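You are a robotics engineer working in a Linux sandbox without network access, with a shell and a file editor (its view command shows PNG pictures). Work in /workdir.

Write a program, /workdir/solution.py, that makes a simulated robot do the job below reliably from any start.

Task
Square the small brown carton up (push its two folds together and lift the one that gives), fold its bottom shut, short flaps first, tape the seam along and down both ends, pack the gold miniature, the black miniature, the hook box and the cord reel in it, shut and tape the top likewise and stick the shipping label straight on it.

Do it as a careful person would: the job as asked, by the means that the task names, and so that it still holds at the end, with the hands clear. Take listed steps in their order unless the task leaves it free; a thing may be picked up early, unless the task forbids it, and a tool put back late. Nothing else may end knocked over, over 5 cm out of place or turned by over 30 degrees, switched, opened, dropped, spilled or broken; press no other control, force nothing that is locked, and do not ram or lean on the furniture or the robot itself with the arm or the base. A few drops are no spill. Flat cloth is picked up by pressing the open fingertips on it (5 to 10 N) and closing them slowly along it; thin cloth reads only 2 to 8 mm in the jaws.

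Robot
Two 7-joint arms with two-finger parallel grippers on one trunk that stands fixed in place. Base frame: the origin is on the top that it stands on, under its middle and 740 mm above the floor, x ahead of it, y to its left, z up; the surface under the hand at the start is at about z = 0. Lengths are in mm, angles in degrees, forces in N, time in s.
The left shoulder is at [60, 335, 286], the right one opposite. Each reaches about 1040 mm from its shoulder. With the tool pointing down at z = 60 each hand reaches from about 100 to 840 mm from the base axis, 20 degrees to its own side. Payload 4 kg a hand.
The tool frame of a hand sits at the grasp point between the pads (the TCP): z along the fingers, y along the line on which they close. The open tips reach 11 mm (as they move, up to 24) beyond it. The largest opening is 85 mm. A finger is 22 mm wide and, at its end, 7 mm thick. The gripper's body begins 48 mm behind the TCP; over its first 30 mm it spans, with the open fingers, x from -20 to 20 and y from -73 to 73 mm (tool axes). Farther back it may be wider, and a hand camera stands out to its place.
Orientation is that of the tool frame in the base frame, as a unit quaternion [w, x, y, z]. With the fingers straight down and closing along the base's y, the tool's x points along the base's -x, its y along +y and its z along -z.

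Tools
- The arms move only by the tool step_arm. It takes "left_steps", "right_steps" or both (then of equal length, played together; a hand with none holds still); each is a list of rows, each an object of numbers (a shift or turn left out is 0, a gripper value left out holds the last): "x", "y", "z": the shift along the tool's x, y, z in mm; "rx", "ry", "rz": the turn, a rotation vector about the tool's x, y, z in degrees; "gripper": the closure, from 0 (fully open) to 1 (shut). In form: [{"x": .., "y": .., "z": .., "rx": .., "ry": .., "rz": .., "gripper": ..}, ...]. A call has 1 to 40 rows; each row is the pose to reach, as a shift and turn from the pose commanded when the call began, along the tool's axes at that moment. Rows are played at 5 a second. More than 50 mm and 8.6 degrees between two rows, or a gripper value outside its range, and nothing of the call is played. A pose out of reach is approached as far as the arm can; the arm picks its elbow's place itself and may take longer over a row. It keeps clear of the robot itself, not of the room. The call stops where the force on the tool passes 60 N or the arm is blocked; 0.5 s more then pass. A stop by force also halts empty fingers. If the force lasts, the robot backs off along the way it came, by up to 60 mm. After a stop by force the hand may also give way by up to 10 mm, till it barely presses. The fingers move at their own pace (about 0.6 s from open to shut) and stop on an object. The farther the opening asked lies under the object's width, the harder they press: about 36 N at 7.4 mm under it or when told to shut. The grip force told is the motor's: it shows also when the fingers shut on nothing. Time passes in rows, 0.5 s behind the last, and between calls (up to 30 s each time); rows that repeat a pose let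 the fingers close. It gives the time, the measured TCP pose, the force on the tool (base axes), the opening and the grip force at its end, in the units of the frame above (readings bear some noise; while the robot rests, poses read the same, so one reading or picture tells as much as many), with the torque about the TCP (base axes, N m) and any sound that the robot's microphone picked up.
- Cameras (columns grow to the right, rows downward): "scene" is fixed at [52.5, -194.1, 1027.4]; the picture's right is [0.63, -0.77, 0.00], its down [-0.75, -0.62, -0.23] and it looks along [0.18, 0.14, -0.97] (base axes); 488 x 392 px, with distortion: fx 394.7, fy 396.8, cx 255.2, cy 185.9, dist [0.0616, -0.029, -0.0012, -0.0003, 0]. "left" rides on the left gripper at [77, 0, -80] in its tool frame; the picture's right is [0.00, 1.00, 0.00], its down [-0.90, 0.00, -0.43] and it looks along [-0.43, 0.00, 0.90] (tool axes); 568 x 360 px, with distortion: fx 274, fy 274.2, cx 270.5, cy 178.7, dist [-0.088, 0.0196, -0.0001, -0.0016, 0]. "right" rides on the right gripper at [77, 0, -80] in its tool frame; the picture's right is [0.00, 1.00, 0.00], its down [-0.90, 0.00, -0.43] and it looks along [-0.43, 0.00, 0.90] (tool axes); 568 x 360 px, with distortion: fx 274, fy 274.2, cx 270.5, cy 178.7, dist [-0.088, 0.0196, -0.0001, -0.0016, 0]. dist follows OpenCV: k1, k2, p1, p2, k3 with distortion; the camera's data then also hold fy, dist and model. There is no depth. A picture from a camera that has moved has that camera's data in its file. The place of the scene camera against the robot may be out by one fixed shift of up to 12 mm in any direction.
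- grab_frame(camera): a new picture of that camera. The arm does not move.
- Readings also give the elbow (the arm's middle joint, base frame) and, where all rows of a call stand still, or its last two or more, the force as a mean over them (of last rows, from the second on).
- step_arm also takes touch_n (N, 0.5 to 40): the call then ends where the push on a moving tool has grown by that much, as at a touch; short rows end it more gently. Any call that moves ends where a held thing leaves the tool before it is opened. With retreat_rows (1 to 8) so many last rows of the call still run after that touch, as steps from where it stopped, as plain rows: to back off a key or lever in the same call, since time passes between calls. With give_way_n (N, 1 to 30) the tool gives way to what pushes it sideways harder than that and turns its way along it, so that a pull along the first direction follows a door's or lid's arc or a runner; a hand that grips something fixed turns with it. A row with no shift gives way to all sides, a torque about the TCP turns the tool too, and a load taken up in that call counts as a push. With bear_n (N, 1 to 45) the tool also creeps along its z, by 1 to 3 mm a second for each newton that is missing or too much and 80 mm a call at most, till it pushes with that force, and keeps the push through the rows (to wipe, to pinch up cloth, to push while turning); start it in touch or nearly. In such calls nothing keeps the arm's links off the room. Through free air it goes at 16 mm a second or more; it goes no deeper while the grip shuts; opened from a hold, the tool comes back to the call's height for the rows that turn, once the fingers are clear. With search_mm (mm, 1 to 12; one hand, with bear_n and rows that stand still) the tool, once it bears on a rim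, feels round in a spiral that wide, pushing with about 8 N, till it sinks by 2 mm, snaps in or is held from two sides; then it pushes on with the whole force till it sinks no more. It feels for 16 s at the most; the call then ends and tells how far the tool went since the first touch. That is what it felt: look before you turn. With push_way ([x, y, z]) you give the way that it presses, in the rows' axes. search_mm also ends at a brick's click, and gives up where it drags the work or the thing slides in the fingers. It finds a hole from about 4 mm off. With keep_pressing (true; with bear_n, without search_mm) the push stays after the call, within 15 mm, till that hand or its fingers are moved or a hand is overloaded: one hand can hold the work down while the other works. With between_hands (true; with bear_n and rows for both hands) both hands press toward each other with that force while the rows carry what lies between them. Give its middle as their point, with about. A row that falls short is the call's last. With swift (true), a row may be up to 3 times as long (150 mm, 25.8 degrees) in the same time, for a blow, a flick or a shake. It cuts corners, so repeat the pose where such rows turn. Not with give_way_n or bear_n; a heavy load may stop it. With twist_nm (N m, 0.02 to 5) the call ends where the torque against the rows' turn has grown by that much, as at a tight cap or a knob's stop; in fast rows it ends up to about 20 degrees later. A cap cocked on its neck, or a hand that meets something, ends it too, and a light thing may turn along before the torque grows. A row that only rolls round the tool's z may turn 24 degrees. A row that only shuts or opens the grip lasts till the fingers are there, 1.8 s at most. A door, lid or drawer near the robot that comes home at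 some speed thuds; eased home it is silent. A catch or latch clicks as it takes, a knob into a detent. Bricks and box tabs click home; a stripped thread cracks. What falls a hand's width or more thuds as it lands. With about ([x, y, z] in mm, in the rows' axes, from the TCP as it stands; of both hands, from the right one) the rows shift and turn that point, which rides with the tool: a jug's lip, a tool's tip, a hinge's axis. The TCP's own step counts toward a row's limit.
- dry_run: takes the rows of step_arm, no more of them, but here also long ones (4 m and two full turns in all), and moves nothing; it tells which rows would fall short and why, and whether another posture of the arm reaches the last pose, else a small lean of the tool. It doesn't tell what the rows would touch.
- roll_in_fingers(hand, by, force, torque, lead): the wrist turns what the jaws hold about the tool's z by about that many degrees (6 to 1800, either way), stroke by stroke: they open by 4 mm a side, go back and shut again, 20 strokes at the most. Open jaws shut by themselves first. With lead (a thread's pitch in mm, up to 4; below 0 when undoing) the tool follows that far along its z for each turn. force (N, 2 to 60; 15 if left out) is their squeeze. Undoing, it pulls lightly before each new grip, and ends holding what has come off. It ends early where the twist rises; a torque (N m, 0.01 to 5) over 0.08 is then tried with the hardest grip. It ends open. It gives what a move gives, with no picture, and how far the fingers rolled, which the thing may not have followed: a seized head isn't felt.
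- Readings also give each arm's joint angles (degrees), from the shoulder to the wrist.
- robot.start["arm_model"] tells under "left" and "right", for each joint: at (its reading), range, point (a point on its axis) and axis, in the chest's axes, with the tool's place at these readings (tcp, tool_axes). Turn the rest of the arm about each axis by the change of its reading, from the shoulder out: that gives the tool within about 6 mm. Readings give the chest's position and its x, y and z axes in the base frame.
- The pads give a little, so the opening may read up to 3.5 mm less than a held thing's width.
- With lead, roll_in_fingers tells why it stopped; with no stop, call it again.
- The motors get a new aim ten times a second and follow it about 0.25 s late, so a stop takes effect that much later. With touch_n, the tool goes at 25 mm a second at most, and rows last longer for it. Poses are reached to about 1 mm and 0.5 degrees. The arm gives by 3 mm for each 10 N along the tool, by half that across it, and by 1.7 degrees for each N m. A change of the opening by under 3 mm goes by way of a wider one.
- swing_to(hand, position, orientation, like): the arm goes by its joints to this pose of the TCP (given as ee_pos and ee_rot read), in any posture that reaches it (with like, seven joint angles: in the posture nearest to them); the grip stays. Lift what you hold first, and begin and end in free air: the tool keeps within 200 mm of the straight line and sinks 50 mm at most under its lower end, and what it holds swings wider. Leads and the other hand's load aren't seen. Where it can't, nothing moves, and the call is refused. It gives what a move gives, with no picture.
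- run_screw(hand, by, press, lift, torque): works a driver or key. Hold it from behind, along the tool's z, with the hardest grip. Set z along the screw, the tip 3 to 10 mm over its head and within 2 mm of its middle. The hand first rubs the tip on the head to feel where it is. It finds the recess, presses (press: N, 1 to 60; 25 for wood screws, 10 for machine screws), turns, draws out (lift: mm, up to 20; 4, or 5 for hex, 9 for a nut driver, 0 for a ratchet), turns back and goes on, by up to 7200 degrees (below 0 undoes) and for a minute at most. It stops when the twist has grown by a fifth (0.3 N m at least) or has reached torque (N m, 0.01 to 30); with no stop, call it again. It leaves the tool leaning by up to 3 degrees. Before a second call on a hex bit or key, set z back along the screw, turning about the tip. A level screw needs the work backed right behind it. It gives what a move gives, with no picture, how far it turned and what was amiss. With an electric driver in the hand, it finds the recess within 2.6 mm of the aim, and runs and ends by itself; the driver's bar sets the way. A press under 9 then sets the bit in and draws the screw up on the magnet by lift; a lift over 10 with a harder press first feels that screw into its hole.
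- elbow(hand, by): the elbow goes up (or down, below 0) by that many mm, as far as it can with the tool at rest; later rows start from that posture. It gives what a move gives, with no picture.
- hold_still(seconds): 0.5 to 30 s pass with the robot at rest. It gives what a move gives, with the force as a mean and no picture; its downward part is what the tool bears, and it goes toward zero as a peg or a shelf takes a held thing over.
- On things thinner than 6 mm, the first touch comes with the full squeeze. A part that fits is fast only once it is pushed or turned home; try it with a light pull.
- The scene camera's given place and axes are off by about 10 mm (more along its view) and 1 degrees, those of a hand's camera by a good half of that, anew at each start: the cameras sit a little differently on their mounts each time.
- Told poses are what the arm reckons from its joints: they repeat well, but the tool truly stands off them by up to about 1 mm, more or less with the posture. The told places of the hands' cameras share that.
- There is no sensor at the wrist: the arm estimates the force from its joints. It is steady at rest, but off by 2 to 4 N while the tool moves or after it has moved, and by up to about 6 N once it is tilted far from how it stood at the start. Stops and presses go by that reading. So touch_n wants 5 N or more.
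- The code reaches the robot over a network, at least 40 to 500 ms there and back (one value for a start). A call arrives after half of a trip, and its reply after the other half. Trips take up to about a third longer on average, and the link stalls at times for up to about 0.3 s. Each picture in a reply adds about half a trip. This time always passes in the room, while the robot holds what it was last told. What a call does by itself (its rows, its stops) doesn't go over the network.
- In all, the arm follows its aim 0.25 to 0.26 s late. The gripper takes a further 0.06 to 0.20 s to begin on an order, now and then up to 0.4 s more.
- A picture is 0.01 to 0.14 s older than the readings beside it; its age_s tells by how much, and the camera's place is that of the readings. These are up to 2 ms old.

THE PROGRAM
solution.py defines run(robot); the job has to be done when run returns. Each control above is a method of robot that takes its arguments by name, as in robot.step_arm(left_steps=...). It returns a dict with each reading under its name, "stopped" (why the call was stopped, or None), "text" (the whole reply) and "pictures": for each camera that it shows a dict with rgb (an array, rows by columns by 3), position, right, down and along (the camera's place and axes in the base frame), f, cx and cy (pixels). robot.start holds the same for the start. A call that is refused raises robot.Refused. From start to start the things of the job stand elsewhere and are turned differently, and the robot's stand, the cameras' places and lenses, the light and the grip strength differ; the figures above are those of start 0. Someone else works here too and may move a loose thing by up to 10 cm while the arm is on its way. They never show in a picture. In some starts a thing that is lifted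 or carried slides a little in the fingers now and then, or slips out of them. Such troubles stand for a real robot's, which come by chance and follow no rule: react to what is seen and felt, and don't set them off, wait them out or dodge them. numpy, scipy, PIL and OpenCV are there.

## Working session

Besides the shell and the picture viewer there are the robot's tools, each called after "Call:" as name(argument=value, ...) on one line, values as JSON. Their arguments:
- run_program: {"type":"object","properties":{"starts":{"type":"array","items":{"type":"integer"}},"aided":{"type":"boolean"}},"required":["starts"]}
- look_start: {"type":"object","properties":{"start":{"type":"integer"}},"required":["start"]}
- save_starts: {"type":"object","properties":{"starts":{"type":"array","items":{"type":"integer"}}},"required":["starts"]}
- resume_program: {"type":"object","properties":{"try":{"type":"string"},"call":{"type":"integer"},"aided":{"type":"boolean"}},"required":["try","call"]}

Start 0 reads:
time: 0.0
left_ee_pos: [436.4, 144.4, 294.2]
left_ee_rot: [0.0, 0.0, 1.0, 0.0]
left_force: [0.0, 0.0, 0.0]
left_torque: [0.0, 0.0, 0.0]
left_grip_width: 85.2
left_grip_force: 0.0
left_joint angles: [1.2, 19.6, -34.6, 88.8, 11.4, 75.1, 142.9]
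left_elbow: [198.0, 333.9, 683.0]
right_ee_pos: [415.0, -197.7, 391.9]
right_ee_rot: [0.001, 0.0, 1.0, 0.0]
right_force: [0.0, 0.0, 0.0]
right_torque: [0.0, 0.0, 0.0]
right_grip_width: 85.2
right_grip_force: 0.0
right_joint angles: [-16.7, 13.6, -48.4, 80.0, 10.1, 90.8, 149.3]
right_elbow: [148.0, -364.1, 696.0]
chest position: [0.0, 0.0, 286.0]
chest axes: [[1.0, 0.0, 0.0], [0.0, 1.0, 0.0], [0.0, 0.0, 1.0]]
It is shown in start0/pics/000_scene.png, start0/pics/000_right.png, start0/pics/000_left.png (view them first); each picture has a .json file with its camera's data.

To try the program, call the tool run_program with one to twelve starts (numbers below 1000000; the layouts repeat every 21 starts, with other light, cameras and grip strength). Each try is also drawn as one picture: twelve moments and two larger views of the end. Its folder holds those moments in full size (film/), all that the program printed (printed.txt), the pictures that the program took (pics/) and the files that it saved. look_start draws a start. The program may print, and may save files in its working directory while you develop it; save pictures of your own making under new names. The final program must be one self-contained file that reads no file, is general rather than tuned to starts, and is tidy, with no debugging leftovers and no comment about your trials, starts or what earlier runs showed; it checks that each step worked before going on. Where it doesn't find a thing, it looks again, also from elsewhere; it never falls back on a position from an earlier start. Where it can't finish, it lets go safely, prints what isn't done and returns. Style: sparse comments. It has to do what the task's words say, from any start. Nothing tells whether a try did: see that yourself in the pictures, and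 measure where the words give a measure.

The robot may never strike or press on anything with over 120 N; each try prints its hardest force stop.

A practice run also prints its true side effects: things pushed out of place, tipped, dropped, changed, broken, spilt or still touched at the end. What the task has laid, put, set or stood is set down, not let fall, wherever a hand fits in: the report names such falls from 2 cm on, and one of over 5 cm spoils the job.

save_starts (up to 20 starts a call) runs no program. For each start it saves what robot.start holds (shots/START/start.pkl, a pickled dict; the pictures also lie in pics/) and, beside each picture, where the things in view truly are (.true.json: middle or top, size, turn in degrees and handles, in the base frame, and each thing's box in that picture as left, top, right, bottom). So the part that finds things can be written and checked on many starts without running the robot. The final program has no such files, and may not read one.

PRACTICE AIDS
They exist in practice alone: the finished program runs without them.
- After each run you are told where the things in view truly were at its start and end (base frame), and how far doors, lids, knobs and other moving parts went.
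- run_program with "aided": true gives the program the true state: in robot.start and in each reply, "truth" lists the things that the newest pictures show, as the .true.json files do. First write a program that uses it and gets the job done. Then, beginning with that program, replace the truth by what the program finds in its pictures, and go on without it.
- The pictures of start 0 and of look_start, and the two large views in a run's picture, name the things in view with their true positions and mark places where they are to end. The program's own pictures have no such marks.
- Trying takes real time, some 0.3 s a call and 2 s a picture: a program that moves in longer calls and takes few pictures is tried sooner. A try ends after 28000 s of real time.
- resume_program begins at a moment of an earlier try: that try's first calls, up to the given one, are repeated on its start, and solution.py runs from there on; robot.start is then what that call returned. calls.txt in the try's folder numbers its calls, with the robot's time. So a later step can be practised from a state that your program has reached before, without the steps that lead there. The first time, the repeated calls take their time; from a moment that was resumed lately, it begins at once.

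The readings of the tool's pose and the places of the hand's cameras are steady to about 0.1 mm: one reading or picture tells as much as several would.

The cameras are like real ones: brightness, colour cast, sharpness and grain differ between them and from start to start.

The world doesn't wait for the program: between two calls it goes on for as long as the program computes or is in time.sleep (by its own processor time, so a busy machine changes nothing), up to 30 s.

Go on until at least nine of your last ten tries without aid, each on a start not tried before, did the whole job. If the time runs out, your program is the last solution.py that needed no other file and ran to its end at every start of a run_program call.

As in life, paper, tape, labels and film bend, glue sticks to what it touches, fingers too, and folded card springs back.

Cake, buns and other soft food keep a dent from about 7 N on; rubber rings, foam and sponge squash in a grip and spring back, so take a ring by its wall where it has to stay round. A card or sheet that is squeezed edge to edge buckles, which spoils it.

```bash
cd /workdir; ls -laR . | head -50; cat start0/pics/*.json; nproc; free -g; python3 -V
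```

```text
.:
total 16
drwxr-xr-x  4 agent agent 4096 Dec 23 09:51 .
drwxr-xr-x 22 root  root  4096 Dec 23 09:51 ..
drwxr-xr-x  2 agent agent 4096 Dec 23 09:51 pics
drwxr-xr-x  3 agent agent 4096 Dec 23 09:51 start0

./pics:
total 8
drwxr-xr-x 2 agent agent 4096 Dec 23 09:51 .
drwxr-xr-x 4 agent agent 4096 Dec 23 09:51 ..

./start0:
total 12
drwxr-xr-x 3 agent agent 4096 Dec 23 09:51 .
drwxr-xr-x 4 agent agent 4096 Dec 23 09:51 ..
drwxr-xr-x 2 agent agent 4096 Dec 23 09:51 pics

./start0/pics:
total 832
drwxr-xr-x 2 agent agent   4096 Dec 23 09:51 .
drwxr-xr-x 3 agent agent   4096 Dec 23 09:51 ..
-rw-r--r-- 1 agent agent    272 Jan  1  1970 000_left.json
-rw-r--r-- 1 agent agent 267836 Jan  1  1970 000_left.png
-rw-r--r-- 1 agent agent    272 Jan  1  1970 000_right.json
-rw-r--r-- 1 agent agent 287507 Jan  1  1970 000_right.png
-rw-r--r-- 1 agent agent    274 Jan  1  1970 000_scene.json
-rw-r--r-- 1 agent agent 269189 Jan  1  1970 000_scene.png
{"position": [359.2, 145.4, 374.3], "right": [-0.0007, 1.0, -0.0007], "down": [0.9028, 0.0009, 0.4301], "along": [0.4301, -0.0003, -0.9028], "f": 274.0, "cx": 270.5, "cy": 178.7, "fy": 274.2, "dist": [-0.088, 0.0196, -0.0001, -0.0016, 0], "model": "radial", "age_s": 0.03}{"position": [337.8, -198.1, 472.5], "right": [-0.0013, 1.0, 0.0003], "down": [0.9023, 0.0011, 0.4311], "along": [0.4311, 0.0009, -0.9023], "f": 274.0, "cx": 270.5, "cy": 178.7, "fy": 274.2, "dist": [-0.088, 0.0196, -0.0001, -0.0016, 0], "model": "radial", "age_s": 0.035}{"position": [52.5, -194.1, 1027.4], "right": [0.6326, -0.7745, 0.0], "down": [-0.7539, -0.6158, -0.229], "along": [0.1773, 0.1448, -0.9734], "f": 394.7, "cx": 255.2, "cy": 185.9, "fy": 396.8, "dist": [0.0616, -0.029, -0.0012, -0.0003, 0], "model": "radial", "age_s": 0.094}2
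               total        used        free      shared  buff/cache   available
Mem:               3           0           3           0           0           3
Swap:              0           0           0
Python 3.13.15
```

View /workdir/start0/pics/000_scene.png

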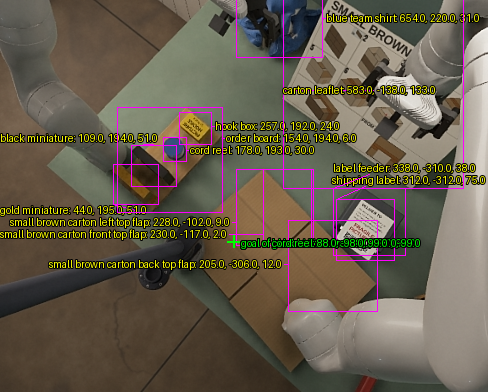

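View /workdir/start0/pics/000_left.png

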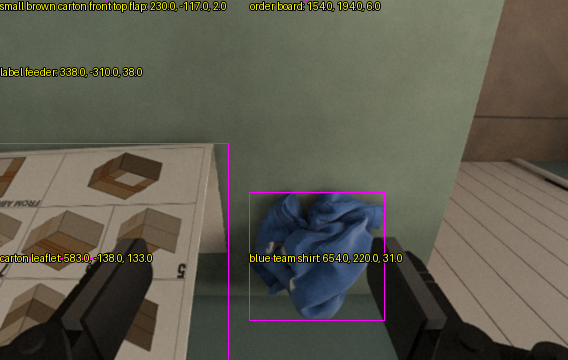

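View /workdir/start0/pics/000_right.png

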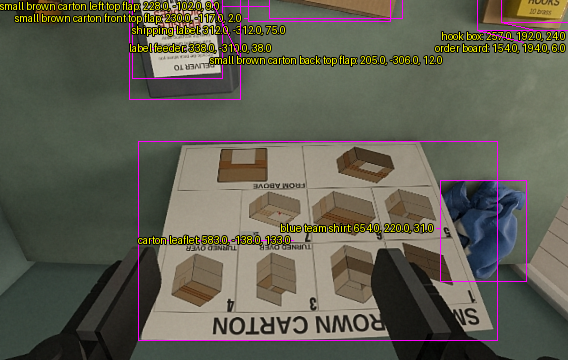

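Call:
save_starts(starts=[0,1,2,3,4,5,6,7,8,9,10,11,12,13,14,15,16,17,18,19])

```text
shots/0: start.pkl, pics/000_scene.true.json, pics/000_right.true.json, pics/000_left.true.json
shots/1: start.pkl, pics/000_scene.true.json, pics/000_right.true.json, pics/000_left.true.json
shots/2: start.pkl, pics/000_scene.true.json, pics/000_right.true.json, pics/000_left.true.json
shots/3: start.pkl, pics/000_scene.true.json, pics/000_right.true.json, pics/000_left.true.json
shots/4: start.pkl, pics/000_scene.true.json, pics/000_right.true.json, pics/000_left.true.json
shots/5: start.pkl, pics/000_scene.true.json, pics/000_right.true.json, pics/000_left.true.json
shots/6: start.pkl, pics/000_scene.true.json, pics/000_right.true.json, pics/000_left.true.json
shots/7: start.pkl, pics/000_scene.true.json, pics/000_right.true.json, pics/000_left.true.json
shots/8: start.pkl, pics/000_scene.true.json, pics/000_right.true.json, pics/000_left.true.json
shots/9: start.pkl, pics/000_scene.true.json, pics/000_right.true.json, pics/000_left.true.json
shots/10: start.pkl, pics/000_scene.true.json, pics/000_right.true.json, pics/000_left.true.json
shots/11: start.pkl, pics/000_scene.true.json, pics/000_right.true.json, pics/000_left.true.json
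shots/12: start.pkl, pics/000_scene.true.json, pics/000_right.true.json, pics/000_left.true.json
shots/13: start.pkl, pics/000_scene.true.json, pics/000_right.true.json, pics/000_left.true.json
shots/14: start.pkl, pics/000_scene.true.json, pics/000_right.true.json, pics/000_left.true.json
shots/15: start.pkl, pics/000_scene.true.json, pics/000_right.true.json, pics/000_left.true.json
shots/16: start.pkl, pics/000_scene.true.json, pics/000_right.true.json, pics/000_left.true.json
shots/17: start.pkl, pics/000_scene.true.json, pics/000_right.true.json, pics/000_left.true.json
shots/18: start.pkl, pics/000_scene.true.json, pics/000_right.true.json, pics/000_left.true.json
shots/19: start.pkl, pics/000_scene.true.json, pics/000_right.true.json, pics/000_left.true.json
```

```bash
cd /workdir; ls -R shots/0; cat shots/0/pics/000_scene.true.json; echo; cat shots/0/pics/000_right.true.json; echo; python3 -c "
import pickle
s=pickle.load(open('shots/0/start.pkl','rb'))
for k,v in s.items():
    if k=='pictures':
        for c,p in v.items(): print(c,{a:(b if a!='rgb' else b.shape) for a,b in p.items()})
    else: print(k,':',v)
"; pip list 2>/dev/null
```

```text
shots/0:
pics
start.pkl

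shots/0/pics:
000_left.json
000_left.png
000_left.true.json
000_right.json
000_right.png
000_right.true.json
000_scene.json
000_scene.png
000_scene.true.json
{"time_s": 0.0, "things": [{"name": "gold miniature", "centre": [44.0, 195.0, 51.0], "size": [105.0, 24.0, 80.0], "yaw": 89.0, "tilt": 0, "foot_top_z": [11.0, 91.0], "box": [113, 164, 158, 204]}, {"name": "small brown carton inside", "top": [88.0, -98.0, 99.0], "size": [208.0, 178.0], "yaw": -98.0}, {"name": "black miniature", "centre": [109.0, 194.0, 51.0], "size": [105.0, 24.0, 80.0], "yaw": 89.0, "tilt": 0, "foot_top_z": [11.0, 91.0], "box": [131, 145, 176, 186]}, {"name": "hook box", "centre": [257.0, 192.0, 24.0], "size": [70.0, 45.0, 26.0], "yaw": 89.0, "tilt": 0, "foot_top_z": [11.0, 37.0], "box": [179, 112, 211, 144]}, {"name": "cord reel", "centre": [178.0, 193.0, 30.0], "size": [52.0, 52.0, 37.0], "yaw": 89.0, "tilt": 0, "foot_top_z": [11.0, 48.0], "box": [163, 137, 186, 161]}, {"name": "shipping label", "centre": [312.0, -312.0, 75.0], "size": [91.0, 114.0, 0.0], "yaw": -86.0, "tilt": 0, "foot_top_z": [75.0, 76.0], "box": [336, 199, 394, 260]}, {"name": "blue team shirt", "centre": [654.0, 220.0, 31.0], "corners": [[561.0, 172.0, 1.0], [752.0, 144.0, 18.0], [742.0, 242.0, 74.0], [583.0, 325.0, 2.0]], "top_z": 101.0, "own_corners": [[686.0, 232.0, 9.0], [660.0, 238.0, 1.0], [596.0, 307.0, 1.0], [681.0, 121.0, 2.0]], "lies_open": 0.21, "neck": [610.0, 204.0, 2.0], "box": [236, -19, 322, 57]}, {"name": "carton leaflet", "centre": [583.0, -138.0, 133.0], "size": [420.0, 193.0, 265.0], "yaw": -88.0, "tilt": 0, "foot_top_z": [0.0, 265.0], "box": [283, -8, 463, 188]}, {"name": "label feeder", "centre": [338.0, -310.0, 38.0], "size": [120.0, 118.0, 75.0], "yaw": -86.0, "tilt": 0, "foot_top_z": [0.0, 75.0], "box":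 [333, 188, 405, 255]}, {"name": "order board", "centre": [154.0, 194.0, 6.0], "size": [130.0, 270.0, 11.0], "yaw": 89.0, "tilt": 0, "foot_top_z": [0.0, 11.0], "box": [117, 107, 222, 212]}, {"name": "small brown carton left top flap", "centre": [228.0, -102.0, 9.0], "handles": [[268.0, -107.0, 9.0]], "moves": "turns", "axis": [0.13, 0.99, -0.03], "pivot": [181.0, -95.0, 9.0], "now": 0.0, "shut_open": [90.0, 0.0], "box": [236, 169, 311, 245]}, {"name": "small brown carton front top flap", "centre": [230.0, -117.0, 2.0], "handles": [[270.0, -123.0, 2.0]], "moves": "turns", "axis": [-0.13, -0.99, 0.0], "pivot": [183.0, -111.0, 2.0], "now": 0.0, "shut_open": [90.0, 0.0], "box": [263, 169, 313, 245]}, {"name": "small brown carton back top flap", "centre": [205.0, -306.0, 12.0], "handles": [[245.0, -311.0, 12.0]], "moves": "turns", "axis": [0.13, 0.99, 0.0], "pivot": [157.0, -299.0, 12.0], "now": 0.0, "shut_open": [90.0, 0.0], "box": [288, 220, 377, 311]}]}
{"time_s": 0.0, "things": [{"name": "gold miniature", "centre": [44.0, 195.0, 51.0], "size": [105.0, 24.0, 80.0], "yaw": 89.0, "tilt": 0, "foot_top_z": [11.0, 91.0]}, {"name": "small brown carton inside", "top": [88.0, -98.0, 99.0], "size": [208.0, 178.0], "yaw": -98.0}, {"name": "black miniature", "centre": [109.0, 194.0, 51.0], "size": [105.0, 24.0, 80.0], "yaw": 89.0, "tilt": 0, "foot_top_z": [11.0, 91.0]}, {"name": "hook box", "centre": [257.0, 192.0, 24.0], "size": [70.0, 45.0, 26.0], "yaw": 89.0, "tilt": 0, "foot_top_z": [11.0, 37.0], "box": [501, -13, 570, 22]}, {"name": "cord reel", "centre": [178.0, 193.0, 30.0], "size": [52.0, 52.0, 37.0], "yaw": 89.0, "tilt": 0, "foot_top_z": [11.0, 48.0]}, {"name": "shipping label", "centre": [312.0, -312.0, 75.0], "size": [91.0, 114.0, 0.0], "yaw": -86.0, "tilt": 0, "foot_top_z":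 [75.0, 76.0], "box": [132, -22, 222, 78]}, {"name": "blue team shirt", "centre": [654.0, 220.0, 31.0], "corners": [[561.0, 172.0, 1.0], [752.0, 144.0, 18.0], [742.0, 242.0, 74.0], [583.0, 325.0, 2.0]], "top_z": 101.0, "own_corners": [[686.0, 232.0, 9.0], [660.0, 238.0, 1.0], [596.0, 307.0, 1.0], [681.0, 121.0, 2.0]], "lies_open": 0.21, "neck": [610.0, 204.0, 2.0], "box": [440, 180, 526, 281]}, {"name": "carton leaflet", "centre": [583.0, -138.0, 133.0], "size": [420.0, 193.0, 265.0], "yaw": -88.0, "tilt": 0, "foot_top_z": [0.0, 265.0], "box": [138, 141, 497, 340]}, {"name": "label feeder", "centre": [338.0, -310.0, 38.0], "size": [120.0, 118.0, 75.0], "yaw": -86.0, "tilt": 0, "foot_top_z": [0.0, 75.0], "box": [129, -4, 240, 99]}, {"name": "order board", "centre": [154.0, 194.0, 6.0], "size": [130.0, 270.0, 11.0], "yaw": 89.0, "tilt": 0, "foot_top_z": [0.0, 11.0], "box": [477, -14, 570, 30]}, {"name": "small brown carton left top flap", "centre": [228.0, -102.0, 9.0], "handles": [[268.0, -107.0, 9.0]], "moves": "turns", "axis": [0.13, 0.99, -0.03], "pivot": [181.0, -95.0, 9.0], "now": 0.0, "shut_open": [90.0, 0.0], "box": [269, -22, 402, 18]}, {"name": "small brown carton front top flap", "centre": [230.0, -117.0, 2.0], "handles": [[270.0, -123.0, 2.0]], "moves": "turns", "axis": [-0.13, -0.99, 0.0], "pivot": [183.0, -111.0, 2.0], "now": 0.0, "shut_open": [90.0, 0.0], "box": [248, -22, 390, 21]}, {"name": "small brown carton back top flap", "centre": [205.0, -306.0, 12.0], "handles": [[245.0, -311.0, 12.0]], "moves": "turns", "axis": [0.13, 0.99, 0.0], "pivot": [157.0, -299.0, 12.0], "now": 0.0, "shut_open": [90.0, 0.0], "box": [210, -22, 267, -2]}]}
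stopped : None
text : time: 0.0
left_ee_pos: [436.4, 144.4, 294.2]
left_ee_rot: [0.0, 0.0, 1.0, 0.0]
left_force: [0.0, 0.0, 0.0]
left_torque: [0.0, 0.0, 0.0]
left_grip_width: 85.2
left_grip_force: 0.0
left_joint angles: [1.2, 19.6, -34.6, 88.8, 11.4, 75.1, 142.9]
left_elbow: [198.0, 333.9, 683.0]
right_ee_pos: [415.0, -197.7, 391.9]
right_ee_rot: [0.001, 0.0, 1.0, 0.0]
right_force: [0.0, 0.0, 0.0]
right_torque: [0.0, 0.0, 0.0]
right_grip_width: 85.2
right_grip_force: 0.0
right_joint angles: [-16.7, 13.6, -48.4, 80.0, 10.1, 90.8, 149.3]
right_elbow: [148.0, -364.1, 696.0]
chest position: [0.0, 0.0, 286.0]
chest axes: [[1.0, 0.0, 0.0], [0.0, 1.0, 0.0], [0.0, 0.0, 1.0]]
time : 0.0
left_ee_pos : [436.4, 144.4, 294.2]
left_ee_rot : [0.0, 0.0, 1.0, 0.0]
left_force : [0.0, 0.0, 0.0]
left_torque : [0.0, 0.0, 0.0]
left_grip_width : 85.2
left_grip_force : 0.0
left_joint angles : [1.2, 19.6, -34.6, 88.8, 11.4, 75.1, 142.9]
left_elbow : [198.0, 333.9, 683.0]
right_ee_pos : [415.0, -197.7, 391.9]
right_ee_rot : [0.001, 0.0, 1.0, 0.0]
right_force : [0.0, 0.0, 0.0]
right_torque : [0.0, 0.0, 0.0]
right_grip_width : 85.2
right_grip_force : 0.0
right_joint angles : [-16.7, 13.6, -48.4, 80.0, 10.1, 90.8, 149.3]
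right_elbow : [148.0, -364.1, 696.0]
chest position : [0.0, 0.0, 286.0]
chest axes : [[1.0, 0.0, 0.0], [0.0, 1.0, 0.0], [0.0, 0.0, 1.0]]
scene {'position': array([  52.5, -194.1, 1027.4]), 'right': array([ 0.6326, -0.7745,  0.    ]), 'down': array([-0.7539, -0.6158, -0.229 ]), 'along': array([ 0.1773,  0.1448, -0.9734]), 'f': 394.7, 'cx': 255.2, 'cy': 185.9, 'fy': 396.8, 'dist': array([ 0.0616, -0.029 , -0.0012, -0.0003,  0.    ]), 'model': 'radial', 'age_s': 0.094, 'rgb': (392, 488, 3)}
right {'position': array([ 337.8, -198.1,  472.5]), 'right': array([-1.3e-03,  1.0e+00,  3.0e-04]), 'down': array([0.9023, 0.0011, 0.4311]), 'along': array([ 4.311e-01,  9.000e-04, -9.023e-01]), 'f': 274.0, 'cx': 270.5, 'cy': 178.7, 'fy': 274.2, 'dist': array([-0.088 ,  0.0196, -0.0001, -0.0016,  0.    ]), 'model': 'radial', 'age_s': 0.035, 'rgb': (360, 568, 3)}
left {'position': array([359.2, 145.4, 374.3]), 'right': array([-7.e-04,  1.e+00, -7.e-04]), 'down': array([9.028e-01, 9.000e-04, 4.301e-01]), 'along': array([ 4.301e-01, -3.000e-04, -9.028e-01]), 'f': 274.0, 'cx': 270.5, 'cy': 178.7, 'fy': 274.2, 'dist': array([-0.088 ,  0.0196, -0.0001, -0.0016,  0.    ]), 'model': 'radial', 'age_s': 0.03, 'rgb': (360, 568, 3)}
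arm_model : {'left': {'at': [1.24, 19.61, -34.55, 88.84, 11.35, 75.1, 142.85], 'range': [[-175.0, 175.0], [-126.0, 126.0], [-175.0, 175.0], [2.0, 145.0], [-175.0, 175.0], [-117.0, 117.0], [-175.0, 175.0]], 'point': [[60.0, 330.0, -128.3], [60.1, 335.4, 0.0], [130.8, 340.2, 198.2], [197.9, 333.5, 397.6], [354.9, 206.7, 345.2], [436.4, 144.7, 318.0], [436.3, 144.5, 150.5]], 'axis': [[0.0, 0.0, -1.0], [0.0216, 0.9998, 0.0], [0.3355, -0.0072, 0.942], [0.5519, 0.8119, -0.1903], [0.7701, -0.5838, -0.2572], [0.6041, 0.7969, -0.0001], [0.0, -0.0001, -1.0]], 'slides': [False, False, False, False, False, False, False], 'tcp': [436.3, 144.5, 8.5], 'tool_axes': [[-1.0, 0.0002, 0.0], [0.0002, 1.0, -0.0001], [0.0, -0.0001, -1.0]]}, 'right': {'at': [-16.72, 13.59, -48.44, 80.04, 10.12, 90.77, 149.28], 'range': [[-175.0, 175.0], [-126.0, 126.0], [-175.0, 175.0], [2.0, 145.0], [-175.0, 175.0], [-117.0, 117.0], [-175.0, 175.0]], 'point': [[60.0, -330.0, -128.3], [58.5, -335.1, 0.0], [103.9, -355.5, 204.5], [148.1, -364.3, 410.1], [323.9, -252.3, 414.3], [414.8, -198.0, 415.9], [414.9, -197.7, 248.4]], 'axis': [[0.0, 0.0, 1.0], [0.2877, 0.9577, 0.0], [-0.225, 0.0676, -0.972], [-0.5057, 0.8446, 0.1758], [-0.8592, -0.5114, -0.0146], [-0.5115, 0.8593, 0.0001], [-0.0009, -0.0006, 1.0]], 'slides': [False, False, False, False, False, False, False], 'tcp': [415.0, -197.6, 106.4], 'tool_axes': [[-1.0, -0.0007, -0.0009], [-0.0007, 1.0, 0.0006], [0.0009, 0.0006, -1.0]]}}
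```

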